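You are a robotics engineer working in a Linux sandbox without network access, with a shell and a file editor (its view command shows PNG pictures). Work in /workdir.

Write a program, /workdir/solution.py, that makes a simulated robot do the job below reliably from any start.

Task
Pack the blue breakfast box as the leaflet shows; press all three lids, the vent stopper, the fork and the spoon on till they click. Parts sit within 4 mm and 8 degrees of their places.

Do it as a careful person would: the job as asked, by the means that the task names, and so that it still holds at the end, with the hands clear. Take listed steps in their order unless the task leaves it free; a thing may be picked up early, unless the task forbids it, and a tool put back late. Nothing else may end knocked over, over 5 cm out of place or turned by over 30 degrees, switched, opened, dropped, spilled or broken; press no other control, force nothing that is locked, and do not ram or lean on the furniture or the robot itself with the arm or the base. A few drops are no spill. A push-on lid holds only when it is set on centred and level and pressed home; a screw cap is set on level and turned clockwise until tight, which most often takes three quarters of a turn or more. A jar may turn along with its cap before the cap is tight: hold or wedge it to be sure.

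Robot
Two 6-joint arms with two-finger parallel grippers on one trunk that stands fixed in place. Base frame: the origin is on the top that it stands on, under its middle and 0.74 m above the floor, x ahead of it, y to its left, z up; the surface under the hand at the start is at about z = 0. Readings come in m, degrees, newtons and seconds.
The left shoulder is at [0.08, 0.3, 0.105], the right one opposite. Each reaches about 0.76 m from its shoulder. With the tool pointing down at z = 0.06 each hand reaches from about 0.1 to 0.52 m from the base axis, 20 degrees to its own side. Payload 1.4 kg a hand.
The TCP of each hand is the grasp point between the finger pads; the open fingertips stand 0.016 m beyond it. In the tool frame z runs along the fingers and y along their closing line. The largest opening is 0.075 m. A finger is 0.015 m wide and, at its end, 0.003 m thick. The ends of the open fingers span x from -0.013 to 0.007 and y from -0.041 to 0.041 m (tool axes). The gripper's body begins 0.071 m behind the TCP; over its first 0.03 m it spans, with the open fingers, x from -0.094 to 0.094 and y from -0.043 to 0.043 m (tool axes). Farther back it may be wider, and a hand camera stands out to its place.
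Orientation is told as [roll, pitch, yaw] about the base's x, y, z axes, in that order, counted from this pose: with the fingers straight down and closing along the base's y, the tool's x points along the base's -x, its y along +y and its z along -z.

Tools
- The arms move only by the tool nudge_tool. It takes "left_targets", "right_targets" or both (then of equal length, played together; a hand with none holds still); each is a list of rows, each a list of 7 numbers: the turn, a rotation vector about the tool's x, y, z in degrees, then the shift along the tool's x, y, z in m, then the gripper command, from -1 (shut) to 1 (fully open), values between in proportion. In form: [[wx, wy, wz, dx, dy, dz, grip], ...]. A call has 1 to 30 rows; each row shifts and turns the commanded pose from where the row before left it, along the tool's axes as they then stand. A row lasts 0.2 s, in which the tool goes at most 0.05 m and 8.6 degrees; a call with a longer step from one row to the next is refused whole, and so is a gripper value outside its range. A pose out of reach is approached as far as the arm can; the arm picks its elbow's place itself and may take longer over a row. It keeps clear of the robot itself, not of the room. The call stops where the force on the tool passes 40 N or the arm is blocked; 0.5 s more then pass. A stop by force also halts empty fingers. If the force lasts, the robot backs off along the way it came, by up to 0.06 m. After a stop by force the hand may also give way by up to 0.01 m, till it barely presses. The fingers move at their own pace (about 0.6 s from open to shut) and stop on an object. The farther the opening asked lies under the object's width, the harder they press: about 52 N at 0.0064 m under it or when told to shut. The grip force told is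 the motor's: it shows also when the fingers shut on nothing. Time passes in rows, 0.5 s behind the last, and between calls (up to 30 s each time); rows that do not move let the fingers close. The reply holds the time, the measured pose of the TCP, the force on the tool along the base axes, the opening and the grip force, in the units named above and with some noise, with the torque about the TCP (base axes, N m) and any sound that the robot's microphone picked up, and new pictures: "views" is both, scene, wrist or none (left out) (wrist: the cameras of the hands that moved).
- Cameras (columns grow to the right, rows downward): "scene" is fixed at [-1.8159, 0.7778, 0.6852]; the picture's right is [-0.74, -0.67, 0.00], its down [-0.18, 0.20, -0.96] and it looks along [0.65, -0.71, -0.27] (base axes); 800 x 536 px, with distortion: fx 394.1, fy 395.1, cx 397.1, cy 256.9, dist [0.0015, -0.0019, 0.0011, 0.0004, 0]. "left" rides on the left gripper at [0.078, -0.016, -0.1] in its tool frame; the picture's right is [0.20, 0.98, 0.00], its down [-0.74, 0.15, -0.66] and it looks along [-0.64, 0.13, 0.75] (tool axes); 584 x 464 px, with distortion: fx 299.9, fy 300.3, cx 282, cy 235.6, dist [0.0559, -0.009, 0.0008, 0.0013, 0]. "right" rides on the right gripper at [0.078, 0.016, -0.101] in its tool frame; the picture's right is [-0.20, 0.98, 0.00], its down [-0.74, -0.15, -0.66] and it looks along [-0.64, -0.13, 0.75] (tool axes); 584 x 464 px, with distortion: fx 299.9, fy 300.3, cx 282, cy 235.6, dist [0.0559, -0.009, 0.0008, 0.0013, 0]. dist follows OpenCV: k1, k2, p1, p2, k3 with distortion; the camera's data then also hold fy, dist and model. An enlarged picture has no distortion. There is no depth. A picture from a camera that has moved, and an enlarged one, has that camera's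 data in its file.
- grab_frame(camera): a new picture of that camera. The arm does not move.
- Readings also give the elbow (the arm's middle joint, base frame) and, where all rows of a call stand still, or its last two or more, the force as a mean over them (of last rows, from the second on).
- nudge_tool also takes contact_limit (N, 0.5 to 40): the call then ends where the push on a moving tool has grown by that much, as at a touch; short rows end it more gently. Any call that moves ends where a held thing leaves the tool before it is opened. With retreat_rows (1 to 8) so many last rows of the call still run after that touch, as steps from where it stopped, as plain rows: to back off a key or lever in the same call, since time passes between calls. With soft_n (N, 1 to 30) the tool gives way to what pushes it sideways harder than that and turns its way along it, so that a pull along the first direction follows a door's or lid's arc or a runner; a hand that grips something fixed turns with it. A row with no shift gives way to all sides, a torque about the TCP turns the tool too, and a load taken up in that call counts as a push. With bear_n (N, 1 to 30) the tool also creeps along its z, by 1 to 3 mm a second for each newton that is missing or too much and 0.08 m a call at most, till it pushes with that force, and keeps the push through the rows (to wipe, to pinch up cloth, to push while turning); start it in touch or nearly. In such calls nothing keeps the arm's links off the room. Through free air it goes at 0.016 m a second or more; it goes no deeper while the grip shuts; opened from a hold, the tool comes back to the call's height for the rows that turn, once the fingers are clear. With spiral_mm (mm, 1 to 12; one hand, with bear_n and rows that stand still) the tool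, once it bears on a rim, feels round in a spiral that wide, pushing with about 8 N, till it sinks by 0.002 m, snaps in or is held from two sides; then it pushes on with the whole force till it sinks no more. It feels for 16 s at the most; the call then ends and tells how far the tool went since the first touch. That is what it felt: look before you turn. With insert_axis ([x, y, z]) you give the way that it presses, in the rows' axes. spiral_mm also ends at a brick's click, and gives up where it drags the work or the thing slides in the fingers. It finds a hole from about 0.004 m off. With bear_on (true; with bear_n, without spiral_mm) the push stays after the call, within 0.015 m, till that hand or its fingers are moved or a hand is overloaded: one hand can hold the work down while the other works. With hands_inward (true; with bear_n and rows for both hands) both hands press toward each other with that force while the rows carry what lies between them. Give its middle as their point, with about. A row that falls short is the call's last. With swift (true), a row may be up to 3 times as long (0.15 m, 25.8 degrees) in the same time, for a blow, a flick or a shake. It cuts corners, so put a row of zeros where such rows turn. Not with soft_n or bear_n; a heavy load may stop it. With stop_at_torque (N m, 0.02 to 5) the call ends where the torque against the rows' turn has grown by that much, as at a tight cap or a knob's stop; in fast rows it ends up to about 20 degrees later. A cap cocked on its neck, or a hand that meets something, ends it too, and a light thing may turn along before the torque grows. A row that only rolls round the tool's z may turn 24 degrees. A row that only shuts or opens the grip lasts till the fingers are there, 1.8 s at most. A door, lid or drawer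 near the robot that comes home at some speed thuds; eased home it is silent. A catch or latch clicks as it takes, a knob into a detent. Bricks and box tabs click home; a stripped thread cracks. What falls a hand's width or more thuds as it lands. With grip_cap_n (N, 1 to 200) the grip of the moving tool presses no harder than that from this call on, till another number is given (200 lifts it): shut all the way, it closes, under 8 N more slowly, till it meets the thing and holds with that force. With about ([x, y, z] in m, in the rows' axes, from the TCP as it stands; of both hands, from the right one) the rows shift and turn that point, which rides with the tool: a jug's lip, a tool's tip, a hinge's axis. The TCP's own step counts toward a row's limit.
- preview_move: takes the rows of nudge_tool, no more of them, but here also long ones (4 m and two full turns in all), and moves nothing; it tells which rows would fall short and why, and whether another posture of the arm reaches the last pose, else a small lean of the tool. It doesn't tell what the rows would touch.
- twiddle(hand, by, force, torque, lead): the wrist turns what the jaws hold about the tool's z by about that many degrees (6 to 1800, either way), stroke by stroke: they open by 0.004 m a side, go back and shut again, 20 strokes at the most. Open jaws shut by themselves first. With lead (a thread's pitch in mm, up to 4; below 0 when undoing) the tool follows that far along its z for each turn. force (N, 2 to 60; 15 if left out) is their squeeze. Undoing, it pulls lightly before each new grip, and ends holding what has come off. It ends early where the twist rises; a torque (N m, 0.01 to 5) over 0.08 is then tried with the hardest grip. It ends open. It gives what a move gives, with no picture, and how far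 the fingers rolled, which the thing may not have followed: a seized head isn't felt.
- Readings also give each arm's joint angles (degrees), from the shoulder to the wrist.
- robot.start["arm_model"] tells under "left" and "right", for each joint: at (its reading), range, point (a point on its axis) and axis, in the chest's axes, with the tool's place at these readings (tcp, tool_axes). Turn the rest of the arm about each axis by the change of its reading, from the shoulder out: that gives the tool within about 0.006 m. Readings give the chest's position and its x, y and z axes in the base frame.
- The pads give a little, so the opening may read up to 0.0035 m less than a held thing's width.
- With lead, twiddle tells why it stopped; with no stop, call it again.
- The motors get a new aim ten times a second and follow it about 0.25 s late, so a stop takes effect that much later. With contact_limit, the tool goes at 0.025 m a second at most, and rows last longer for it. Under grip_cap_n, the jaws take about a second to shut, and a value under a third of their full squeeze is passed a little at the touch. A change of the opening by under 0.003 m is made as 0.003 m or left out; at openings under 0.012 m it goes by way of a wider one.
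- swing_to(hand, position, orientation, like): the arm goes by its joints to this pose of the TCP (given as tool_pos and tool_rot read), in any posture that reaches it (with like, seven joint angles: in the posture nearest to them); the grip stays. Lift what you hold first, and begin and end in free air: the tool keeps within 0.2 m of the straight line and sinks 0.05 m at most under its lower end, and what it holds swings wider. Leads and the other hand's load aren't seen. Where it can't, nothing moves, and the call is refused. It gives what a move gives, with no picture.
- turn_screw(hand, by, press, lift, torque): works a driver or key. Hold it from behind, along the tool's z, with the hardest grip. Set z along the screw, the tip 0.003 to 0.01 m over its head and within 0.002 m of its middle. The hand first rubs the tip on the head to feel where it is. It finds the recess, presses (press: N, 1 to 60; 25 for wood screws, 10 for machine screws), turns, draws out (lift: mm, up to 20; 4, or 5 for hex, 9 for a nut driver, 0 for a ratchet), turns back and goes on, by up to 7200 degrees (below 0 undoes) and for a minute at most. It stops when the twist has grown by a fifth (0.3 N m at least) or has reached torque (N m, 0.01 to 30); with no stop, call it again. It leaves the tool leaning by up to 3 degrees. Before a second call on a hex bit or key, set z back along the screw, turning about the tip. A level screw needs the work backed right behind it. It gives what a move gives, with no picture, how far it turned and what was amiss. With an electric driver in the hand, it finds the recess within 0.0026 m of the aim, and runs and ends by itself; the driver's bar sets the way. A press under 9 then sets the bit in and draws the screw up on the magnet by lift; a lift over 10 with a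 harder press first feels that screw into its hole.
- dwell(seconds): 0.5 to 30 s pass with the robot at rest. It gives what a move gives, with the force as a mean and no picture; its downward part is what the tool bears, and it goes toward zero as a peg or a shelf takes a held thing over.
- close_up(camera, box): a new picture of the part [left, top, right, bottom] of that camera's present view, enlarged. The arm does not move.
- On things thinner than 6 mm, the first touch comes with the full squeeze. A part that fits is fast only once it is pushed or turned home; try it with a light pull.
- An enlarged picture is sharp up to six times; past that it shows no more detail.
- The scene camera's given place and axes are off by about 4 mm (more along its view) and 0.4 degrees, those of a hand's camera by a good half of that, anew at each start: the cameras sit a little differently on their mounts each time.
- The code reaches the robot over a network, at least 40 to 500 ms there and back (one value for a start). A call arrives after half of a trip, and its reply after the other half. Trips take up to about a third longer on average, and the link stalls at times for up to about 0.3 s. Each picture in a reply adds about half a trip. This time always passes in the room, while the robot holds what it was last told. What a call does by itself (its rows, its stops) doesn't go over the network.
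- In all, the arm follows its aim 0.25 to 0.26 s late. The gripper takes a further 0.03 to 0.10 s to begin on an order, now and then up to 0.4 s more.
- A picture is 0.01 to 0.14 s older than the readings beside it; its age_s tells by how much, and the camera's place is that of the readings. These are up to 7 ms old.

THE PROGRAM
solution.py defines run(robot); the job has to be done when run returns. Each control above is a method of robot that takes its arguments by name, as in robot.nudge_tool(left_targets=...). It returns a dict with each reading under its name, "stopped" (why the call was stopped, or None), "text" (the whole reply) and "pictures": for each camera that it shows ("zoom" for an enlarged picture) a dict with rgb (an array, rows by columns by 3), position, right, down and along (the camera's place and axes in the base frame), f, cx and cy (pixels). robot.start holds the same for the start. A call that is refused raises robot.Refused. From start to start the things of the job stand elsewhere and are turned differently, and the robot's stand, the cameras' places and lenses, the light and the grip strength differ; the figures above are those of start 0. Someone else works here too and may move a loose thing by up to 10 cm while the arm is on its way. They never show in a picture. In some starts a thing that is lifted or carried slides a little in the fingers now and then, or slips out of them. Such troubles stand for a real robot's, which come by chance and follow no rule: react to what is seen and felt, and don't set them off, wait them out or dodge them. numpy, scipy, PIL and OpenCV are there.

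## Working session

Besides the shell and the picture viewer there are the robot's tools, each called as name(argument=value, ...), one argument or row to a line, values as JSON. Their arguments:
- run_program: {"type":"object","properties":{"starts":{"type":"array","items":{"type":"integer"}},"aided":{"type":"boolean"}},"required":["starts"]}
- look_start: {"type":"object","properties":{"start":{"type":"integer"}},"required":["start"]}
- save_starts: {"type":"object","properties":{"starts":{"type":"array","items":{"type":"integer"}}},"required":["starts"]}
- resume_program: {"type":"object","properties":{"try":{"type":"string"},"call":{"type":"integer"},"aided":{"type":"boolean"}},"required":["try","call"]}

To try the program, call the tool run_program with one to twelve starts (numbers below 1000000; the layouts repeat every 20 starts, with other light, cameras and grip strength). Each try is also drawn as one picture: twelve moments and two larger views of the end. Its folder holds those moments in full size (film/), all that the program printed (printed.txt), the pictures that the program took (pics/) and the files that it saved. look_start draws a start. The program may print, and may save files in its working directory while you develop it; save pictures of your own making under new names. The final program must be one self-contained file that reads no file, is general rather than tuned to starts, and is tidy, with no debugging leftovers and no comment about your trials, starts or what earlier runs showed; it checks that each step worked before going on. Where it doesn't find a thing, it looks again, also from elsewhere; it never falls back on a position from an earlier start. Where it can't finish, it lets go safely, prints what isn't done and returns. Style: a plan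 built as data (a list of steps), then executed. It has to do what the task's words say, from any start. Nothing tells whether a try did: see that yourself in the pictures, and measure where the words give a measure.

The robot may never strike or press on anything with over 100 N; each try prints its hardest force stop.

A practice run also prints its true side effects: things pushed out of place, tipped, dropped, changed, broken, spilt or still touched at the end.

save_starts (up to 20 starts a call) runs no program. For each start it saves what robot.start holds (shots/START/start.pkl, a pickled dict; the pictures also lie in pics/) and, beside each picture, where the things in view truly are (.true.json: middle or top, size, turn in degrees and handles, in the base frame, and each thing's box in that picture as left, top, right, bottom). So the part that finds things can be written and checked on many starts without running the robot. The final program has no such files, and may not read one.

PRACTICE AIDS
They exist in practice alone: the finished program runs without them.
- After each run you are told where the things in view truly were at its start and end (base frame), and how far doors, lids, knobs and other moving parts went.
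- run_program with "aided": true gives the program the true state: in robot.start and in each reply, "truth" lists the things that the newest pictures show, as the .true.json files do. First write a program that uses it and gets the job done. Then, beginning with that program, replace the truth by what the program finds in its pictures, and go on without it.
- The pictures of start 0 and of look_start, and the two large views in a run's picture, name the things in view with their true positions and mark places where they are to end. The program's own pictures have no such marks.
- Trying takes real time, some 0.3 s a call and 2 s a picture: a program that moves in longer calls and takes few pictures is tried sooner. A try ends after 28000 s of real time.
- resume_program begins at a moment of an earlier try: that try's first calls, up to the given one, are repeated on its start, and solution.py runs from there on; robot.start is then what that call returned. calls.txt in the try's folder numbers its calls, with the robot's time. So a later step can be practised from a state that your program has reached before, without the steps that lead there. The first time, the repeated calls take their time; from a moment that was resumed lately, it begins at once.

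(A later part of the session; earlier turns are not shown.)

```bash
cd /workdir; wc -l src/*.py; cat src/a_geom.py src/b_chain.py src/c_shape.py
```

```text
  108 src/a_geom.py
  110 src/b_chain.py
  113 src/c_shape.py
  116 src/d_parts.py
   32 src/d_tint.py
  150 src/e_view.py
   84 src/f_calib.py
  201 src/g_world.py
  168 src/h_arm.py
   85 src/i_holds.py
  238 src/j_skills.py
   57 src/k_plan.py
 1462 total
"""Pack the breakfast box as its leaflet shows.

Each arm first looks over the table and calibrates itself on the grain of the
wood. Parts are found by colour and measured by fitting their outlines. PLAN,
at the end of the file, lists the steps; each is checked by sight and repeated
if its part is not in place. Lengths are in m and angles in rad, except in the
shape tables, which are in mm.
"""
from copy import copy
from dataclasses import dataclass, field
from itertools import combinations, product

import cv2
import numpy as np
from scipy.ndimage import gaussian_filter1d
from scipy.optimize import least_squares
from scipy.spatial import ConvexHull
from scipy.spatial.distance import cdist
from scipy.spatial.transform import Rotation

MM = 0.001
DEG = np.pi / 180
UP = np.array([0.0, 0.0, 1.0])


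class Setback(Exception):
    """An attempt went wrong; the step may be tried again."""


# ------------------------------------------------------------------ geometry

def pose(rotation=None, position=None):
    T = np.eye(4)
    if rotation is not None:
        T[:3, :3] = rotation
    if position is not None:
        T[:3, 3] = position
    return T


def turn(vector):
    """The pose that turns by this rotation vector."""
    return pose(cv2.Rodrigues(np.array(vector, float))[0])


def shift(x=0.0, y=0.0, z=0.0):
    return pose(position=[x, y, z])


def spin(axis, angle):
    """Turns about axis 0, 1 or 2; angle may be an array."""
    angle = np.asarray(angle, float)
    T = np.zeros(angle.shape + (4, 4))
    i, j = (axis + 1) % 3, (axis + 2) % 3
    T[..., axis, axis] = T[..., 3, 3] = 1
    T[..., i, i] = T[..., j, j] = np.cos(angle)
    T[..., j, i] = np.sin(angle)
    T[..., i, j] = -T[..., j, i]
    return T


def inverse(T):
    return np.linalg.inv(T)


def apply(T, points):
    return points @ np.swapaxes(T[..., :3, :3], -1, -2) + T[..., None, :3, 3]


def rotvec(T):
    return Rotation.from_matrix(T[..., :3, :3]).as_rotvec()


def twist(T):
    """A pose as six numbers: rotation vector and shift."""
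    return np.r_[rotvec(T), T[:3, 3]]


def untwist(x):
    return shift(*x[3:]) @ turn(x[:3])


def norm(v):
    return np.linalg.norm(v, axis=-1)


def unit(v):
    return v / np.maximum(norm(v), 1e-12)[..., None]


def yaw_of(T):
    return np.arctan2(T[1, 0], T[0, 0])


def lean_of(T):
    return np.arccos(np.clip(T[2, 2], -1, 1))


def wrap(angle, period=2 * np.pi):
    return (angle + period / 2) % period - period / 2


def ramp(value, low, high):
    """0 at low, 1 at high, in proportion between."""
    return np.clip((value - low) / (high - low), 0, 1)


DOWN = spin(1, np.pi)


# ---------------------------------------------------------------- kinematics

class Chain:
    """An arm's joints: swing, shoulder, elbow, wrist pitch, side tilt and roll."""

    def __init__(self, start, hand):
        model = start['arm_model'][hand]
        real = [0, 1, 3, 4, 5, 6]
        at = np.radians(model['at'])[real]
        point = np.array(model['point'])[real] + start['chest position']
        axis = unit(np.array(model['axis'])[real])
        tool = pose(np.array(model['tool_axes']).T, np.add(model['tcp'], start['chest position']))
        side = np.sign(axis[0, 2])
        ends = (np.radians(model['range'])[real] - np.array([[0, 0, 0, 0, np.pi / 2, 0]]).T)
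        self.limits = np.sort(ends * np.array([[side, 1, 1, 1, side, side]]).T, axis=1)
        self.base = np.r_[point[0, :2], point[1, 2]]
        self.offset = norm(point[1] - self.base)
        self.upper, self.fore = norm(point[2] - point[1]), norm(point[3] - point[2])
        elbow = np.arctan2(np.cross(point[2] - point[1], point[3] - point[2]) @ axis[2],
                           (point[2] - point[1]) @ (point[3] - point[2]))
        self.crank = at[2] - elbow
        wrist = point[4] + axis[4] * ((point[5] - point[4]) @ axis[4])
        self.neck = norm(wrist - point[3])
        self.hand = shift(*(tool[:3, 3] - wrist) @ tool[:3, :3])

    def frames(self, q):
        """The frames at the shoulder, elbow, forearm's end, wrist and tool."""
        q = np.moveaxis(np.asarray(q, float), -1, 0)
        shoulder = shift(*self.base) @ spin(2, q[0]) @ shift(x=self.offset) @ spin(1, q[1])
        elbow = shoulder @ shift(z=self.upper) @ spin(1, q[2] - self.crank)
        end = elbow @ shift(z=self.fore) @ spin(1, q[3] + self.crank)
        wrist = end @ shift(z=self.neck) @ spin(0, q[4]) @ spin(2, q[5])
        return shoulder, elbow, end, wrist, wrist @ self.hand

    def forward(self, q):
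        return self.frames(q)[-1]

    def solve(self, T):
        """The joint angles for tool poses; the elbow's is nan where out of reach."""
        wrist = T @ inverse(self.hand)
        p = wrist[..., :3, 3] - self.base
        swing = np.arctan2(p[..., 1], p[..., 0])
        local = spin(2, -swing) @ wrist
        tilt = -np.arcsin(np.clip(local[..., 1, 2], -1, 1))
        pitch = np.arctan2(local[..., 0, 2], local[..., 2, 2]) % (2 * np.pi)
        roll = np.arctan2(local[..., 1, 0], local[..., 1, 1])
        out = np.hypot(p[..., 0], p[..., 1]) - self.offset - self.neck * np.sin(pitch)
        high = p[..., 2] - self.neck * np.cos(pitch)
        cos = (out ** 2 + high ** 2 - self.upper ** 2 - self.fore ** 2) / (2 * self.upper * self.fore)
        bend = np.arccos(np.where(np.abs(cos) < 1, cos, np.nan))
        shoulder = np.arctan2(out, high) - np.arctan2(self.fore * np.sin(bend), self.upper + self.fore * cos)
        elbow = bend + self.crank
        return np.stack([swing, shoulder, elbow, pitch - shoulder - elbow, tilt, roll], axis=-1)

    def loads(self, q):
        """Gravity's torque on the shoulder, elbow, wrist pitch and side tilt, in N m."""
        shoulder, elbow, end, wrist, tool = (T[..., :3, :] for T in self.frames(q))
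        masses = [(tool @ [-0.01, 0, -0.11, 1], 9), (end[..., 3], 9), (elbow[..., 3], 12)]
        joints = [(shoulder, shoulder[..., 1], 3), (elbow, elbow[..., 1], 2),
                  (end, end[..., 1], 1), (wrist, end[..., 0], 1)]
        return np.stack([sum(weight * np.cross(at - frame[..., 3], axis)[..., 2] for at, weight in masses[:n])
                         for frame, axis, n in joints], axis=-1)


class Model:
    """Where a hand and its camera truly are, given the joint readings.

    The errors are: joint offsets, the arm's foot, the camera's mount, and the
    give and the play of the joints that carry weight.
    """
    USUAL = np.r_[np.zeros(6), 0, -0.9 * DEG, 0, 7 * MM, 0, -5 * MM, np.zeros(6), np.array([4, -4, 20, 40, 21, 7]) * DEG / 100]
    DOUBT = np.r_[np.array([1, 0.6, 0.8, 3, 2.5, 2.5, 0.25, 0.4, 0.01]) * DEG, np.array([5, 4, 3]) * MM,
                  [0.2 * DEG] * 3, np.array([1.8, 1.8, 3.5]) * MM, np.array([2, 5, 20, 20, 7, 5]) * DEG / 100]

    def __init__(self, start, hand):
        self.chain = Chain(start, hand)
        self.told_mount = inverse(read_pose(start, hand)) @ camera_pose(start['pictures'][hand])
        self.set(self.USUAL)

    def set(self, errors):
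        self.errors = errors
        self.foot = shift(*self.chain.base[:2]) @ untwist(errors[6:12]) @ shift(*-self.chain.base[:2])
        self.mount = self.told_mount @ untwist(errors[12:18])

    def slack(self, q):
        loads = self.chain.loads(q)
        slack = np.zeros(np.shape(q)) + self.errors[:6]
        slack[..., 1:5] += loads * self.errors[18:22]
        slack[..., [1, 4]] += np.tanh(10 * loads[..., [0, 3]]) * self.errors[22:]
        return slack

    def tool(self, q):
        return self.foot @ self.chain.forward(q + self.slack(q))

    def joints(self, T):
        """The readings at which the tool truly has the pose T."""
        q = self.chain.solve(inverse(self.foot) @ T)
        return q - self.slack(q - self.errors[:6])


def read_pose(reply, hand):
    angles = Rotation.from_euler('xyz', reply[hand + '_tool_rot'], degrees=True)
    return pose(angles.as_matrix(), reply[hand + '_tool_pos']) @ DOWN


def camera_pose(picture):
    u, _, v = np.linalg.svd(np.c_[picture['right'], picture['down'], picture['along']])
    return pose(u @ v, picture['position'])


# -------------------------------------------------------------------- shapes

def block(x, y, z):
    """The corners of a cuboid; each argument holds its two bounds."""
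    return np.array([(a, b, c) for a in x for b in y for c in z], float)


def ring(length, width, radius, z, x=0.0, y=0.0, steps=4):
    """The outline of a rounded rectangle at height z."""
    angle = (np.arange(4)[:, None] + np.linspace(0, 1, steps + 1)).ravel() * np.pi / 2
    corner = np.repeat([[1, 1], [-1, 1], [-1, -1], [1, -1]], steps + 1, axis=0)
    flat = corner * [length / 2 - radius, width / 2 - radius] + radius * np.c_[np.cos(angle), np.sin(angle)]
    return np.c_[flat + [x, y], np.full(len(flat), z)]


def oval(length, width, z, x=0.0, y=0.0, steps=32):
    angle = np.arange(steps) * 2 * np.pi / steps
    return np.c_[x + length / 2 * np.cos(angle), y + width / 2 * np.sin(angle), np.full(steps, z)]


def lathe(*levels, steps=32):
    """A round solid from its (diameter, height) levels."""
    return np.vstack([oval(d, d, z, steps=steps) for d, z in levels])


def prism(outline, low, high):
    return np.array([(x, y, z) for x, y, *_ in outline for z in (low, high)], float)


def bar(x, y, z, bevel):
    """A cuboid with bevelled edges."""
    inner = np.array([x, y, z]) + [bevel, -bevel]
    return np.vstack([block(*np.where(np.arange(3)[:, None] == axis, [x, y, z], inner)) for axis in range(3)])


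class Shape:
    """A union of convex solids, with sample points along the edges that show.

    The edges are those of the outline solids, if these are given apart, and
    those of the loops, which are drawn on faces that look up; keep picks among them by their ends.
    A smooth shape shows no creases.
    """

    def __init__(self, solids, outline=None, loops=(), spacing=3.0, keep=None, smooth=False):
        self.solids = [s * MM for s in solids]
        self.planes = [np.unique(ConvexHull(s).equations.round(6), axis=0) for s in self.solids]
        self.corners = np.vstack(self.solids)
        self.low, self.high = self.corners.min(0), self.corners.max(0)
        self.middle, self.radius = (self.low + self.high) / 2, norm(self.high - self.low) / 2
        edges = [(a, b, UP, UP) for loop in loops for a, b in zip(loop, np.roll(loop, 1, axis=0))]
        for solid in solids if outline is None else outline:
            hull = ConvexHull(solid)
            normal = hull.equations[:, :3]
            edges += [(*solid[np.delete(hull.simplices[i], k)], normal[i], normal[j])
                      for (i, k), j in np.ndenumerate(hull.neighbors) if i < j and normal[i] @ normal[j] < 0.9999]
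        a, b, first, second = np.moveaxis(np.array([e for e in edges if not keep or keep(e[0], e[1])]), 1, 0)
        count = np.ceil(norm(b - a) / spacing).astype(int)
        edge = np.repeat(np.arange(len(a)), count)
        share = np.concatenate([(np.arange(n) + 0.5) / n for n in count if n])
        self.points = (a[edge] + share[:, None] * (b - a)[edge]) * MM
        self.tangents = unit(b - a)[edge]
        self.faces = np.stack([first[edge], second[edge]])
        self.lengths = norm(b - a)[edge] / count[edge] * MM
        bend = (first * second).sum(1)[edge]
        self.sharp = (bend < 0.8) & (not smooth) | (bend > 0.9999)
        apart = self.points[self.sharp] - self.points[:, None]
        across = norm(np.cross(apart, self.tangents[:, None]))
        beside = (np.abs(self.tangents @ self.tangents[self.sharp].T) > 0.9) & (across > 0.6 * MM) & (across > 0.45 * norm(apart))
        self.rooms = np.where(beside, across, 1).min(1, initial=1)

    def skin(self, spacing):
        """Points all over the solids' faces, closer together on small solids."""
        points = [self.corners]
        for solid in self.solids:
            step = max(spacing, norm(np.ptp(solid, axis=0)) / 14)
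            for a, b, c in solid[ConvexHull(solid).simplices]:
                count = int(max(norm(b - a), norm(c - a), norm(c - b)) / step) + 1
                shares = np.array([(i, j) for i in range(count + 1) for j in range(count + 1 - i)]) / count
                points.append(a + shares @ [b - a, c - a])
        points = np.vstack(points)
        return points[np.unique(np.round(points / spacing), axis=0, return_index=True)[1]]

    def distance(self, points):
        """How far points lie outside; less than the truth near corners."""
        return np.min([(points @ p[:, :3].T + p[:, 3]).max(-1) for p in self.planes], axis=0)

    def hides(self, eye, points, grow):
        """Whether the shape, grown by a margin, lies between eye and each point."""
        hidden = np.zeros(len(points), bool)
        near = np.flatnonzero(norm(np.cross(unit(points - eye), self.middle - eye)) < self.radius + 2 * abs(grow))
        for p in self.planes if len(near) else ():
            start = p[:, :3] @ eye + p[:, 3] - grow
            gain = start - (points[near] @ p[:, :3].T + p[:, 3] - grow)
            crossing = start / np.where(gain == 0, 1e-12, gain)
            enter = np.where(gain >= 0, crossing, 0).max(1).clip(0)
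            hidden[near] |= enter < np.where(gain < 0, crossing, 1).min(1).clip(None, 1)
        return hidden

    def edges(self, eye, blur=0.0):
        """The samples that show from eye, their outward ways, and which bound the whole shape.

        A crease that lies within the angle blur of another edge is left out.
        """
        facing = (self.faces * (eye - self.points)).sum(-1) > 0
        rim = facing[0] != facing[1]
        shown = np.flatnonzero(rim | (facing[0] & self.sharp & (self.rooms > blur * norm(eye - self.points))))
        shown = shown[~self.hides(eye, self.points[shown], -0.2 * MM)]
        ray = self.points[shown] - eye
        outward = unit(np.cross(ray, self.tangents[shown]))
        outward *= np.where((outward * self.faces[:, shown].sum(0)).sum(1) < 0, -1, 1)[:, None]
        return shown, outward, rim[shown] & ~self.hides(eye, eye + 3 * (ray + 0.8 * MM * outward), 0)
```

```bash
cd /workdir; cat src/d_parts.py src/d_tint.py
```

```text
def slab(length, width, radius, low, high, steps=4):
    return prism(ring(length, width, radius, 0, steps=steps), low, high)


def plate(length):
    """A divider's plate, with its chamfered corners."""
    side = ((length / 2 - 2, 0), (length / 2, 2), (length / 2, 43.6), (length / 2 - 2, 45.6))
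    return np.array([(x, sign * y, z) for x in (-1.5, 1.5) for sign in (1, -1) for y, z in side])


def mirrored(*solids):
    """The solids and their mirror images in y."""
    return [np.array(solid, float) * [1, side, 1] for solid in solids for side in (1, -1)]


def cuts(*levels):
    """A finger's solids from its (z, back, thickness) levels."""
    faces = [block((back, 7), (0, thickness), [z]) for z, back, thickness in levels]
    return [np.vstack(pair) for pair in zip(faces, faces[1:])]


FINGER = cuts((16, -6, 3), (-15, -33, 8.5), (-38, -54, 20), (-44, -76, 24), (-60, -98, 36), (-85, -98, 45))
FINGERS = [Shape([solid * [1, side, 1] for solid in FINGER]) for side in (1, -1)]
PALM = Shape([block((-85, 10), (-60, 60), (-100, -65))], spacing=8)
BRACKET = Shape([block((-75, 98), (-43, 43), (-125, -85)), block((-80, -5), (-38, 38), (-205, -125))], spacing=10)
LINK = Shape([lathe((80, 0), (80, 130), steps=8)], spacing=50)
TIP = np.vstack([block((-5.6, 5.55), (37.5, 40.25), [14.75]), block((-27.6, 5.8), (37.6, 44.5), [-10.25])])
FINGERTIPS = Shape(mirrored(TIP), spacing=1.0, keep=lambda a, b: max(a[2], b[2]) > 0)


def hand_shapes(tool, opening):
    return [(FINGERS[0], tool @ shift(y=opening / 2)), (FINGERS[1], tool @ shift(y=-opening / 2)), (PALM, tool)]


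BOX = Shape([block((-93, 93), (-59, 59), (0, 4)), block((93.2, 95.6), (-56, 56), (0, 56)),
             block((-95.6, -93.2), (-56, 56), (0, 56)), block((89.5, 94), (-5.5, 5.5), (0, 52)),
             *mirrored(block((-90, 90), (59.2, 61.6), (0, 56)), block((14.5, 25.5), (55.5, 60), (0, 52)),
                       *(prism([(88 * s, 59.2), (90 * s, 61.6), (95.6 * s, 56), (93.2 * s, 54)], 0, 56) for s in (1, -1)))],
            outline=[slab(191.2, 123.2, 8, 14, 56)], loops=[ring(186.4, 118.4, 5.6, 56)], spacing=4,
            keep=lambda a, b: max(a[2], b[2]) > 50)
LONG_DIVIDER = Shape([plate(116), *mirrored(block((0, 5.5), (2, 5), (0, 45)))], outline=[plate(116)])
SHORT_DIVIDER = Shape([plate(70)])
POT = Shape([lathe((40.5, 0), (41.8, 0.8), (42.4, 35.8))], loops=[oval(38, 38, 35.8)])
POT_LID = Shape([lathe((48.3, 0), (48.3, 9.5), (47.8, 10.1), (46.8, 10.3))])
SANDWICH = Shape([np.vstack([slab(96.8, 43.3, 5, 1.5, 29.5, 2), slab(93.8, 40.3, 4, 0, 31, 2)])], smooth=True)
FORK_PRINT = np.array([(-68.5, -3.3), (19, -3.3), (35.2, -12.2), (42, -12.2), (42, 12.2), (35.2, 12.2), (19, 3.3), (-68.5, 3.3)])
LID_PLATE = slab(199.1, 131.3, 8.5, 0, 11.1)
BOX_LID = Shape([LID_PLATE, bar((-30, 30), (-6, 6), (10, 31), 1),
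                 *mirrored(*(block((x - 3, x + 3), (33.7, 52.3), (11, 22)) for x in (-57, 12)))], outline=[LID_PLATE],
                loops=[oval(48.8, 29.6, 11.1, 43.9, 43), np.c_[FORK_PRINT - [0, 43], [11.1] * 8], oval(8.8, 8.8, 11.1, 74, steps=12)])
STOPPER = Shape([lathe((18.4, 5), (18.4, 15), (17.2, 16.4), (14.4, 17)), lathe((8, 0), (8, 5), steps=12)], spacing=1.5)
STEM = bar((-68.5, 20), (-6, 6), (0, 9), 0.8)
FORK = Shape([STEM, prism(np.vstack(mirrored([(19, 5, 0), (35.5, 12.2, 0), (68.5, 11, 0)])), 2.5, 6.5)],
             smooth=True, spacing=2.5, keep=lambda a, b: min(a[0], b[0]) < 60)
SPOON = Shape([STEM, np.vstack([oval(48.5, 30, 8.5, 44), oval(48.5, 30, 7, 44), oval(29, 18, 2, 44)])], smooth=True, spacing=2.5)
BOARD = Shape([slab(300, 300, 15, 0, 10)], spacing=8, smooth=True)
LEAFLET = Shape([np.vstack([block((-96.5, 96.5), (-210, 210), [0]), block((44, 50), (-210, 210), [265])])], spacing=10)
HOLDER = Shape([block((-9, 9), (-5, 5), (0, 16))])
RAIL = Shape([block((-3, 3), (-45, 45), (-8, 0))])
POLE = Shape([lathe((120, 0), (120, 90), steps=12), lathe((90, 0), (90, 600), steps=12)], spacing=20)
FOOT = Shape([block((-45, 45), (-105, 105), (0, 22)), block((-45, 45), (-45, 45), (0, 120))], spacing=10)


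@dataclass(eq=False)
class Kind:
    """What things of one kind have in common; lengths in mm.

    period: the turn after which it is the same (0 if round).
    floor, level: the usual height of its underside, and the height over that at which it is looked for.
    lean: how far it may lean, in degrees.
    reach: how far from a first guess its edges are looked for.
    marks: pairs of points that differ in lightness unless it is half a turn off.
    lies: how it rests when tipped over.
    grips: where the fingertips go, the turn of their closing line from y (None: any) and the width there.
    squeeze: the grip's force in N.
    """
    shape: Shape
    period: float
    floor: float
    level: float
    grips: tuple = ()
    squeeze: float = 200
    lean: float = 0.3
    reach: float = 12
    marks: tuple = ()
    lies: tuple = ()


def streak(start, end, aside):
    """Points along a line, each paired with one beside it."""
    line = np.linspace(start, end, 8)
    return np.stack([line, line + aside], axis=1) * MM


HALF, WHOLE = np.pi, 2 * np.pi
SLOTS = [streak((91, 0, 25), (91, 0, 50), (0, aside, 0)) for aside in (14, -14)] + [
    streak((20, y, 25), (20, y, 50), (aside, 0, 0)) for y in (-57, 57) for aside in (14, -14)]
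RIBS = [streak((3.5, y, 45), (5, y, 45), (0, 4 * y, 0)) for y in (-3.5, 3.5)]
PRINTS = [streak((30, 43, 11), (58, 43, 11), (0, -21, 0)), streak((72, 0, 11), (76, 0, 11), (0, 12, 0))]
CUTLERY_GRIPS = [((-20, 0, z), 0, 12) for z in (0, 3)]
KINDS = {
    'leaflet': Kind(LEAFLET, HALF, 0, 0, reach=25),
    'board': Kind(BOARD, HALF / 2, 0, 10),
    'box': Kind(BOX, WHOLE, 0, 40, marks=SLOTS),
    'long divider': Kind(LONG_DIVIDER, WHOLE, 10, 45, [((0, y, 31), 90, 3) for y in (-22, 22)], reach=3, marks=RIBS),
    'short divider': Kind(SHORT_DIVIDER, HALF, 10, 45, [((0, y, 31), 90, 3) for y in (0, -10, 10)], reach=3),
    'pot': Kind(POT, 0, 5, 20, [((0, 0, 23), None, 41)], 10, lean=8, lies=[shift(-18 * MM, 0, 21 * MM) @ spin(1, HALF / 2)]),
    'pot lid': Kind(POT_LID, 0, 5, 7, [((0, 0, 3.5), None, 48)], lean=8),
    'sandwich': Kind(SANDWICH, HALF, 5, 25, [((x, 0, 21), 0, 43) for x in (0, -10, 10)], 4, lean=8),
    'box lid': Kind(BOX_LID, WHOLE, 8, 10, [((0, 0, 15), 0, 12)], lean=4, marks=PRINTS),
    'stopper': Kind(STOPPER, 0, 2, 12, [((0, 0, 8), None, 18)], lean=8, reach=8),
    'fork': Kind(FORK, WHOLE, 18, 5, CUTLERY_GRIPS, lean=1),
    'spoon': Kind(SPOON, WHOLE, 18, 5, CUTLERY_GRIPS, lean=1),
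}


# ------------------------------------------------------------------- colours

GREYS = ('dark', 'grey', 'pale', 'white')


def is_wood(rgb):
    red, green, blue = np.moveaxis(rgb.astype(np.float32) + 1, -1, 0)
    return (red > 1.2 * blue) & (red < 2.6 * blue) & (green > 0.55 * red) & (green < 0.92 * red) & (red > 50)


def likeness(rgb, wood, colour):
    """How much each pixel looks like the colour, judged against the wood in the same camera."""
    r, g, b = np.moveaxis(np.log((cv2.GaussianBlur(rgb, (0, 0), 0.7) + np.float32(4)) / np.float32(wood + 4)), -1, 0)
    red, yellow, light = r - g, g - b, g
    warm, hue = red + yellow, yellow - red
    grey = ramp(warm, -0.12, -0.25) * ramp(warm, -1.05, -0.9)
    orange = ramp(red - 0.35 * yellow, 0.08, 0.15) * ramp(red, 0.08, 0.18)
    return {
        'wood': lambda: is_wood(rgb),
        'dark': lambda: ramp(light, -0.2, -0.8),
        'grey': lambda: grey * ramp(hue, 0.45, 0.3),
        'pale': lambda: grey * ramp(light - np.minimum(warm + 0.5, 0) * 2, -0.55, -0.2),
        'white': lambda: grey * ramp(light, -0.1, 0.2),
        'ridge': lambda: grey * ramp(light - cv2.morphologyEx(light, cv2.MORPH_OPEN, np.ones((11, 11))), 0.05, 0.3),
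        'blue': lambda: ramp(warm, -0.55, -0.8),
        'green': lambda: ramp(hue, 0.3, 0.55) * ramp(red, -0.08, -0.18),
        'red': lambda: ramp(hue, -0.3, -0.55),
        'orange': lambda: orange * ramp(hue, -0.38, -0.22),
        'toast': lambda: ramp(hue, 0.04, 0.12) * ramp(yellow, -0.06, 0.04) * ramp(red, -0.28, -0.18) * (1 - orange),
    }[colour]()
```

```bash
cd /workdir; cat src/e_view.py src/f_calib.py src/g_world.py
```

```text
# ------------------------------------------------------------------ pictures

class View:
    """An undistorted picture from a hand camera."""

    def __init__(self, model, picture, opening):
        self.model, self.opening = model, opening
        self.rgb = cv2.GaussianBlur(picture['rgb'], (0, 0), 0.6)
        self.f, self.centre = picture['f'], np.array([picture['cx'], picture['cy']])
        self.size = np.array(self.rgb.shape[1::-1])
        self.q = model.chain.solve(camera_pose(picture) @ inverse(model.told_mount))
        self.masks, self.load = {}, []
        self.place(model.tool(self.q) @ model.mount)

    def place(self, camera):
        self.camera, self.eye = camera, camera[:3, 3]
        self.tool = camera @ inverse(self.model.mount)

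    def pixels(self, points):
        local = (points - self.eye) @ self.camera[:3, :3]
        return local[..., :2] / np.maximum(local[..., 2:], 1e-3) * self.f + self.centre

    def rays(self, pixels):
        """The ways to these pixels, in the camera's axes."""
        return np.c_[(pixels - self.centre) / self.f, np.ones(len(pixels))]

    def sample(self, image, points):
        """An image's values at a table of points."""
        return cv2.remap(image, self.pixels(points).astype(np.float32), None, cv2.INTER_LINEAR,
                         borderMode=cv2.BORDER_REPLICATE)

    def shows(self, points, screens, margin=1.5 * MM):
        """Which points are in the picture and clear of the screens, given as (shape, pose)."""
        pixels = self.pixels(points)
        shown = ((pixels > 4) & (pixels < self.size - 5)).all(1)
        for shape, T in screens:
            local = inverse(T)
            shown[shown] = ~shape.hides(apply(local, self.eye)[0], apply(local, points[shown]), margin)
        return shown

    def hand(self):
        return hand_shapes(self.tool, self.opening) + self.load

    def mask(self, colour):
        """How much each pixel looks like the colour, from 0 to 1."""
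        if colour not in self.masks:
            self.masks[colour] = (255 * likeness(self.rgb, self.model.wood, colour)).astype(np.uint8)
        return self.masks[colour].astype(np.float32) / 255


@dataclass
class Guess:
    """A shape's pose, with its doubt about and along the axes of a frame."""
    shape: Shape
    colour: str
    pose: np.ndarray
    doubt: np.ndarray
    frame: np.ndarray = None
    seen: float = 0.0
    match: float = 0.0
    covariance: np.ndarray = None


def doubt(lean, yaw, side, height):
    """A doubt from its values in degrees and mm."""
    return np.array([lean * DEG, lean * DEG, yaw * DEG, side * MM, side * MM, height * MM])


def trace(view, guess, screens, reach):
    """Looks for the guess's edges within reach.

    Gives the edge points on the shape, the planes through the eye on which they
    were found, the weight and precision of each, and whether its colour is right.
    """
    shape, T = guess.shape, guess.pose
    index, outward, outer = shape.edges(apply(inverse(T), view.eye)[0], 5 / view.f)
    coarse = reach > 3 * MM
    keep = view.shows(apply(T, shape.points[index]), screens) & (outer | (not coarse))
    if keep.sum() < 3:
        return None
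    index, outward, outer = index[keep], outward[keep] @ T[:3, :3].T, outer[keep]
    points, along = apply(T, shape.points[index]), shape.tangents[index] @ T[:3, :3].T
    ray = points - view.eye
    pixel = norm(ray) / view.f
    span = np.maximum(reach, 4.5 * pixel)
    steps = np.linspace(-1, 1, 29)
    lines = points[:, None] + (span[:, None] * steps)[..., None] * outward[:, None]
    colours = sum(view.sample(view.rgb, lines + side * along[:, None]).astype(np.float32)
                  for side in (-0.7 * MM, 0, 0.7 * MM)) / 3
    like = view.sample(view.mask(guess.colour), lines)
    change = gaussian_filter1d(colours, 1.4, axis=1, order=1) / (colours.mean((1, 2), keepdims=True) + 30)
    if guess.colour not in GREYS:
        change[outer] -= 0.8 * change[outer].mean(2, keepdims=True)
    edge = norm(change)
    drop = np.maximum(-gaussian_filter1d(like, 2.0, axis=1, order=1) * 5, 0)
    signal = drop if coarse else edge
    score = signal if coarse else signal * np.where(outer[:, None], 20 + 40 * drop, 20 - 15 * drop)
    peak = (signal >= np.roll(signal, 1, 1)) & (signal > np.roll(signal, -1, 1)) & (np.abs(steps) < 0.9)
    best = (peak * score * np.exp(-1.5 * steps ** 2)).argmax(1).clip(1, len(steps) - 2)
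    before, top, after = (signal[np.arange(len(best)), best + i] for i in (-1, 0, 1))
    offset = steps[best] + (after - before) / np.maximum(2 * top - before - after, 1e-6) / 28
    planes = unit(outward - (offset.clip(-1, 1) * span / (ray * ray).sum(1))[:, None] * ray)
    lengths = shape.lengths[index] * norm(np.cross(along, unit(ray)))
    found = ramp(score[np.arange(len(best)), best], 0.1, 0.5) * peak.any(1)
    precision = np.hypot(0.3 * reach, 0.6 * pixel)
    right = np.where(outer, like[:, 6:12].max(1), np.nan)
    return shape.points[index], planes @ view.camera[:3, :3], lengths, found, precision, right


def fit(views, guesses, screens=(), reach=10 * MM, loose=(), hand=True):
    """Moves the guesses, and the loose views, until the edges lie on those seen."""
    frames = [shift(*apply(g.pose, g.shape.middle)[0]) if g.frame is None else g.frame for g in guesses]
    frames += [frames[0]] * len(loose)
    doubts = np.concatenate([g.doubt for g in guesses] + [doubt(0.3, 0.3, 3, 2)] * len(loose))
    homes = [g.pose for g in guesses] + [v.camera for v in loose]
    errors = np.zeros((len(frames), 6))
    reaches = [r for r in reach * 0.6 ** np.arange(9) if r > 1.2 * MM] + [1.2 * MM, 1 * MM]
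    for reach in reaches:
        traces = []
        for view, (i, guess) in product(views, enumerate(guesses)):
            others = [(g.shape, g.pose) for g in guesses if g is not guess] + (view.hand() if hand else [])
            traces.append((view, i, trace(view, guess, others + list(screens), reach)))
        for _ in range(3):
            normal, pull = np.diag(doubts ** -2), -errors.ravel() / doubts ** 2
            tally = np.zeros((len(guesses), 4))
            for view, i, (local, planes, lengths, found, precision, right) in (t for t in traces if t[2]):
                points, planes = apply(guesses[i].pose, local), planes @ view.camera[:3, :3].T
                miss = (planes * (points - view.eye)).sum(1)
                slope = np.zeros((len(points), len(frames), 6))
                for k, sign in [(i, 1)] + [(len(guesses) + n, -1) for n, v in enumerate(loose) if v is view]:
                    axes, origin = frames[k][:3, :3], frames[k][:3, 3] + frames[k][:3, :3] @ errors[k, 3:]
                    slope[:, k] = sign * np.c_[np.cross(points - origin, planes) @ axes, planes @ axes]
                slope = slope.reshape(len(points), -1)
                weight = found * lengths / (8 * MM) / (precision ** 2 + miss ** 2)
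                normal += slope.T @ (weight[:, None] * slope)
                pull -= slope.T @ (weight * miss)
                tally[i] += [lengths.sum(), lengths @ (found * (np.abs(miss) < 2 * precision)),
                             lengths @ np.isfinite(right), np.nansum(lengths * right)]
            for k, step in enumerate(np.linalg.solve(normal, pull).reshape(-1, 6)):
                errors[k] = np.r_[rotvec(turn(step[:3]) @ turn(errors[k, :3])), errors[k, 3:] + step[3:]]
                moved = frames[k] @ untwist(errors[k]) @ inverse(frames[k]) @ homes[k]
                if k < len(guesses):
                    guesses[k].pose = moved
                else:
                    loose[k - len(guesses)].place(moved)
    for i, (guess, (seen, found, outer, right)) in enumerate(zip(guesses, tally)):
        guess.seen, guess.match = seen, found / (seen + 1e-9) * (right + 1e-9) / (outer + 1e-9)
        guess.covariance = np.linalg.inv(normal)[6 * i:6 * i + 6, 6 * i:6 * i + 6]


# --------------------------------------------------------------- calibration

def grain(view):
    """Features of the wood: their places on the table, their rays and their descriptors."""
    size, step = 720, 1 * MM
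    corner = view.eye[:2] + 0.12 * view.camera[:2, 2] - size * step / 2
    to_rays = inverse(view.camera)[:3] @ [[step, 0, corner[0]], [0, step, corner[1]], [0, 0, 0], [0, 0, 1]]
    to_pixels = np.array([[view.f, 0, view.centre[0]], [0, view.f, view.centre[1]], [0, 0, 1]]) @ to_rays
    wood = cv2.erode(is_wood(cv2.GaussianBlur(view.rgb, (0, 0), 2)).astype(np.float32), np.ones((5, 5)))
    grey, wood = (cv2.warpPerspective(image, to_pixels, (size, size), flags=cv2.INTER_CUBIC | cv2.WARP_INVERSE_MAP)
                  for image in (np.log(view.rgb.sum(2, dtype=np.float32) + 10), wood))
    rows, columns = np.ogrid[:size, :size]
    wood = ((wood > 0.9) & (to_rays[2, 0] * columns + to_rays[2, 1] * rows + to_rays[2, 2] > 0.05)).astype(np.float32)
    grey -= cv2.GaussianBlur(grey * wood, (0, 0), 8) / (cv2.GaussianBlur(wood, (0, 0), 8) + 1e-4)
    keys, descriptors = cv2.SIFT_create(1200, contrastThreshold=0.01, edgeThreshold=14).detectAndCompute(
        np.clip(128 + 700 * grey * wood, 0, 255).astype(np.uint8), cv2.erode(wood, np.ones((7, 7))).astype(np.uint8))
    spots = np.array([k.pt for k in keys]).reshape(-1, 2)
    rays = np.c_[spots, np.ones(len(spots))] @ to_rays.T
    return spots * step + corner, rays / rays[:, 2:], descriptors


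def common_grain(views):
    """Spots of the table seen twice: the numbers of the two views and the two rays."""
    features, matcher, pairs = [grain(view) for view in views], cv2.BFMatcher(), []
    for (i, first), (j, second) in combinations(enumerate(features), 2):
        near = cdist(first[0], second[0]) < 0.08
        if near.sum() < 100:
            continue
        best = matcher.knnMatch(first[2], second[2], k=2, mask=near.astype(np.uint8))
        both = np.array([(m[0].queryIdx, m[0].trainIdx) for m in best
                         if len(m) == 2 and m[0].distance < 0.8 * m[1].distance])
        if len(both) >= 16:
            agree = cv2.findHomography(first[0][both[:, 0]], second[0][both[:, 1]], cv2.RANSAC, 1.2 * MM)[1]
            both = both[agree.ravel() > 0]
        if len(both) >= 16:
            pairs += [(i, j, first[1][a], second[1][b]) for a, b in both[::1 + len(both) // 40]]
    return [np.array(column) for column in zip(*pairs)]


def mount_by_fingers(views):
    """The mount's error as the open fingertips show it, and the root of its weight."""
    view = copy(views[0])
    view.rgb, view.masks = np.mean([v.rgb for v in views], axis=0).astype(np.uint8), {}
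    tips = Guess(FINGERTIPS, 'dark', view.tool, Model.DOUBT[12:18], view.camera)
    fit([view], [tips], reach=7 * MM, hand=False)
    mount = inverse(tips.pose) @ view.camera
    weight = np.linalg.inv(tips.covariance) - np.diag(tips.doubt ** -2 * 0.999)
    return twist(inverse(view.model.told_mount) @ mount), np.linalg.cholesky(weight).T * (tips.match > 0.3)


def calibrate(sets):
    """Fits each arm's model to its set of views, so that all agree on the table's grain."""
    views, models = sum(sets, []), [own[0].model for own in sets]
    for model, own in zip(models, sets):
        colours = np.vstack([v.rgb[::4, ::4].reshape(-1, 3) for v in own])
        model.wood = np.median(colours[is_wood(colours)], axis=0)
    fingers = [mount_by_fingers(own) for own in sets]
    first, second, first_rays, second_rays = common_grain(views) or [np.zeros(0, int)] * 2 + [np.zeros((0, 3))] * 2
    count = len(models) * len(Model.USUAL)

    def cameras(x):
        for model, errors in zip(models, x[:count].reshape(len(models), -1)):
            model.set(Model.USUAL + Model.DOUBT * errors)
        T = np.concatenate([m.tool(np.array([v.q for v in own])) @ m.mount for m, own in zip(models, sets)])
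        own = x[count:].reshape(-1, 6) * doubt(0.08, 0.1, 0.4, 0.4)
        T[:, :3, :3] = Rotation.from_rotvec(own[:, :3]).as_matrix() @ T[:, :3, :3]
        T[:, :3, 3] += own[:, 3:]
        return T

    def misses(x):
        T = cameras(x)
        ways = np.einsum('nij,nj->ni', T[first, :3, :3], first_rays)
        spots = T[first, :3, 3] - ways * T[first, 2, 3:] / ways[:, 2:]
        seen = np.einsum('nji,nj->ni', T[second, :3, :3], spots - T[second, :3, 3])
        miss = (seen / seen[:, 2:] - second_rays)[:, :2].ravel() / 0.0015
        mounts = [root @ (m.errors[12:18] - mount) for m, (mount, root) in zip(models, fingers)]
        return np.concatenate([miss / (1 + miss ** 2 / 4) ** 0.33, x, *mounts])

    x = least_squares(misses, np.zeros(count + 6 * len(views)), max_nfev=30, ftol=1e-4).x
    for view, camera in zip(views, cameras(x)):
        view.place(camera)
    return np.bincount(np.r_[first, second], minlength=len(views))


# ------------------------------------------------------------- finding things

CELL = 3 * MM
CORNER, CELLS = np.array([-0.09, -0.75]), (270, 500)
FLOORS = np.array([0, 10, 18]) * MM


@dataclass(eq=False)
class Thing:
    name: str
    kind: Kind
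    colour: str
    pose: np.ndarray = None
    parent: 'Thing' = None

    @property
    def root(self):
        return self.parent.root if self.parent else self

    @property
    def middle(self):
        return apply(self.pose, self.kind.shape.middle)[0]


def plan_map(views, colour, z):
    """How well the views agree that the colour is at height z, for each cell of the table."""
    total, weights = np.zeros((2, *CELLS[::-1]), np.float32)
    rows, columns = np.ogrid[:CELLS[1], :CELLS[0]]
    for view in views:
        to_rays = inverse(view.camera)[:3] @ [[CELL, 0, CORNER[0]], [0, CELL, CORNER[1]], [0, 0, z], [0, 0, 1]]
        to_pixels = np.array([[view.f, 0, view.centre[0]], [0, view.f, view.centre[1]], [0, 0, 1]]) @ to_rays
        free = np.ones(view.size[::-1], np.float32)
        for shape, T in view.hand():
            for solid in shape.solids:
                cv2.fillConvexPoly(free, cv2.convexHull(view.pixels(apply(T, solid)).astype(np.int32)), 0)
        like, free = (cv2.warpPerspective(image, to_pixels, CELLS, flags=cv2.INTER_LINEAR | cv2.WARP_INVERSE_MAP)
                      for image in (cv2.blur(view.mask(colour), (3, 3)), cv2.erode(free, np.ones((7, 7)))))
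        depth = to_rays[2, 0] * columns + to_rays[2, 1] * rows + to_rays[2, 2]
        away = np.hypot(columns * CELL + CORNER[0] - view.eye[0], rows * CELL + CORNER[1] - view.eye[1])
        weight = free * (depth > 0.02) / (1 + (away / 0.3) ** 4)
        total += like * weight
        weights += weight
    return total / (weights + 0.05)


def footprint(shape, T, corner=CORNER, cells=CELLS):
    """The cells that a shape covers."""
    image = np.zeros(cells[::-1], np.float32)
    for solid in [shape.corners] if shape is BOX else shape.solids:
        outline = np.round((apply(T, solid)[:, :2] - corner) / CELL * 16).astype(np.int32)
        cv2.fillConvexPoly(image, cv2.convexHull(outline), 1, shift=4)
    return image


def seeds(votes, shape, rest, period, count):
    """The poses at which the shape's footprint fits the votes best."""
    size = int(shape.radius / CELL) + 7
    yaws = np.linspace(-period / 2, period / 2, int(period * shape.radius / (8 * MM)) + 1, endpoint=False)
    best, best_yaw = np.zeros((2, *votes.shape), np.float32)
    for yaw in yaws:
        inside = footprint(shape, spin(2, yaw) @ rest, -size * CELL, (2 * size + 1,) * 2)
        around = cv2.dilate(inside, np.ones((9, 9))) - cv2.dilate(inside, np.ones((3, 3)))
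        score = cv2.filter2D(votes, -1, inside / inside.sum() - 0.7 * around / around.sum(), borderType=cv2.BORDER_CONSTANT)
        best_yaw[score > best] = yaw
        best = np.maximum(best, score)
    found, top = [], best.max()
    while len(found) < count and best.max() > max(0.15, top / 2):
        row, column = np.unravel_index(best.argmax(), best.shape)
        found.append(shift(*CORNER + CELL * np.array([column, row])) @ spin(2, best_yaw[row, column]) @ rest)
        cv2.circle(best, (int(column), int(row)), max(size // 2, 8), 0, -1)
    return found


def nearest(views, point, count=5):
    """The views that show the point from closest by."""
    shown = [v for v in views if v.shows(point[None], [(PALM, v.tool)])[0] and norm(v.eye - point) < 0.55]
    return sorted(shown, key=lambda v: norm(v.eye - point) / v.f)[:count]


def contrast(views, marks, T, screens):
    """How much the pairs of marks differ in lightness."""
    total = 0
    for view, pairs in product(views, marks):
        points = apply(T, pairs)
        shown = view.shows(points.reshape(-1, 3), view.hand() + screens, -0.5 * MM).reshape(-1, 2).all(1)
        light = np.log(view.sample(view.rgb, points).sum(2, dtype=float) + 30)
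        total += abs(shown @ (light[:, 0] - light[:, 1])) * view.f / norm(view.eye - points[0, 0])
    return total


def merit(guess):
    """A match counts for less where little of the shape was seen."""
    return guess.match * guess.seen / (guess.seen + 0.7 * guess.shape.radius)


class World:
    """The things on the table and where they are thought to be."""

    def __init__(self, things):
        self.things = {name: Thing(name, KINDS[kind], colour) for name, kind, colour in things}
        self.fixtures = []
        self.table = np.ones(CELLS[::-1], np.float32)

    def __getitem__(self, name):
        return self.things[name]

    def shapes(self, *without):
        return self.fixtures + [(t.kind.shape, t.pose) for t in self.things.values() if t.pose is not None and t not in without]

    def family(self, thing):
        """The thing and all that is packed together with it."""
        return [other for other in self.things.values() if other.root is thing.root]

    def move(self, thing, T):
        """Gives a thing a new pose and carries its family along."""
        for other in self.family(thing):
            if other is not thing:
                other.pose = T @ inverse(thing.pose) @ other.pose
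        thing.pose = T

    def screens(self, *without):
        return [(shape, T) for shape, T in self.shapes(*without) if shape not in (BOARD, FOOT, HOLDER, RAIL)]

    def survey(self, views):
        """Maps the table and looks for all things that have not been found."""
        self.bare = cv2.morphologyEx((plan_map(views, 'wood', 0) > 0.7).astype(np.uint8), cv2.MORPH_OPEN, np.ones((9, 9)))
        self.table = cv2.fillConvexPoly(np.zeros_like(self.table), cv2.convexHull(cv2.findNonZero(self.bare)), 1)
        for large, small in ((1, 0.25), (0.25, 0.1), (0.1, 0.06), (0.06, 0)):
            self.search([t for t in self.things.values() if t.pose is None and large > t.kind.shape.radius > small], views)

    def search(self, things, views):
        """Looks all over the views for the things; gives those that were found."""
        tried = {(t.kind, t.colour): t for t in things}
        lost = [other for thing in things for other in self.family(thing)]
        tried = {key: self.candidates(thing, views, lost) for key, thing in tried.items()}
        found = {}
        for guess, thing in sorted(((g, t) for t in things for g in tried[t.kind, t.colour]), key=lambda c: -merit(c[0])):
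            middle = apply(guess.pose, guess.shape.middle)
            taken = any(t.colour == thing.colour and g.shape.distance(apply(inverse(g.pose), middle))[0] < 10 * MM
                        for t, g in found.items())
            if thing not in found and not taken and merit(guess) > 0.25:
                found[thing] = guess
                self.move(thing, self.way_round(thing, guess.pose, views))
        for thing in found:
            guess = self.measure(thing, views, thing.pose, 3 * MM, self.family(thing))
            self.move(thing, (guess if thing.parent else self.settle(thing, views, guess)).pose)
        return list(found)

    def way_round(self, thing, T, views):
        """T or T half a turn round, whichever the thing's marks speak for."""
        ways = [T, T @ spin(2, HALF)] if thing.kind.marks else [T]
        if len(self.family(thing)) > 1:
            return max(ways, key=lambda T: T[:3, 0] @ thing.pose[:3, 0])
        near = nearest(views, apply(T, thing.kind.shape.middle)[0], 8)
        return max(ways, key=lambda T: contrast(near, thing.kind.marks, T, []))

    def candidates(self, thing, views, lost):
        kind = thing.kind
        floor = thing.pose[2, 3] if thing.parent else kind.floor * MM
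        votes = plan_map(views, 'ridge' if kind.reach < 5 else thing.colour, floor + kind.level * MM) * self.table
        for other in self.things.values():
            if other not in lost and other.pose is not None and other.kind.shape is not BOARD:
                if other.colour == thing.colour or other.kind.shape is LEAFLET:
                    votes *= 1 - cv2.dilate(footprint(other.kind.shape, other.pose), np.ones((5, 5)))
        rests = [(np.eye(4), HALF if kind.marks else kind.period)] + [(T, WHOLE) for T in kind.lies]
        return [self.measure(thing, views, shift(z=floor) @ T, kind.reach * MM, lost)
                for rest, period in rests for T in seeds(votes, kind.shape, rest, period, 3)]

    def measure(self, thing, views, T, reach, without):
        """Fits a thing to the views, beginning at the pose T."""
        kind = thing.kind
        guess = Guess(kind.shape, thing.colour, T, doubt(kind.lean, 10, 20, 1 + min(kind.lean * 2, 5)))
        near = views if kind.shape.radius > 0.2 else nearest(views, apply(T, kind.shape.middle)[0])
        fit(near, [guess], self.screens(*without), reach)
        return guess

    def settle(self, thing, views, guess):
        """The guess laid flat on the nearest floor, if that fits the views about as well."""
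        shape = thing.kind.shape
        rest = min((np.eye(4), *thing.kind.lies), key=lambda rest: lean_of(guess.pose @ inverse(rest)))
        T = spin(2, yaw_of(guess.pose @ inverse(rest))) @ rest
        offset = apply(guess.pose, shape.middle)[0] - apply(T, shape.middle)[0]
        offset[2] = FLOORS[np.abs(FLOORS - offset[2]).argmin()]
        flat = Guess(shape, thing.colour, shift(*offset) @ T, doubt(0.05, 5, 5, 0.3))
        fit(nearest(views, thing.middle), [flat], self.screens(thing), 3 * MM)
        return flat if flat.match > guess.match - 0.04 and shape.radius < 0.2 else guess

    def spots(self, thing):
        """Poses in which a thing could be set down on a free, flat piece of the table or a board."""
        shape, size = thing.kind.shape, int(thing.kind.shape.radius / CELL) + 8
        boards = sum(footprint(*item) for item in self.shapes() if item[0] is BOARD) > 0
        free = sum(footprint(*item) for item in self.shapes(thing) if item[0] is not BOARD) == 0
        found = []
        for T in spin(2, np.arange(0, thing.kind.period or 0.1, 30 * DEG)):
            room = cv2.dilate(footprint(shape, T, -size * CELL, (2 * size + 1,) * 2), np.ones((9, 9))).astype(np.uint8)
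            for floor, cells in zip(FLOORS, (~boards & (self.bare > 0), boards)):
                fits = cv2.erode((cells & free).astype(np.uint8), room)[::8, ::8]
                found += [shift(*CORNER + 8 * CELL * cell, floor) @ T for cell in np.argwhere(fits.T)]
        return np.array(found).reshape(-1, 4, 4)
```

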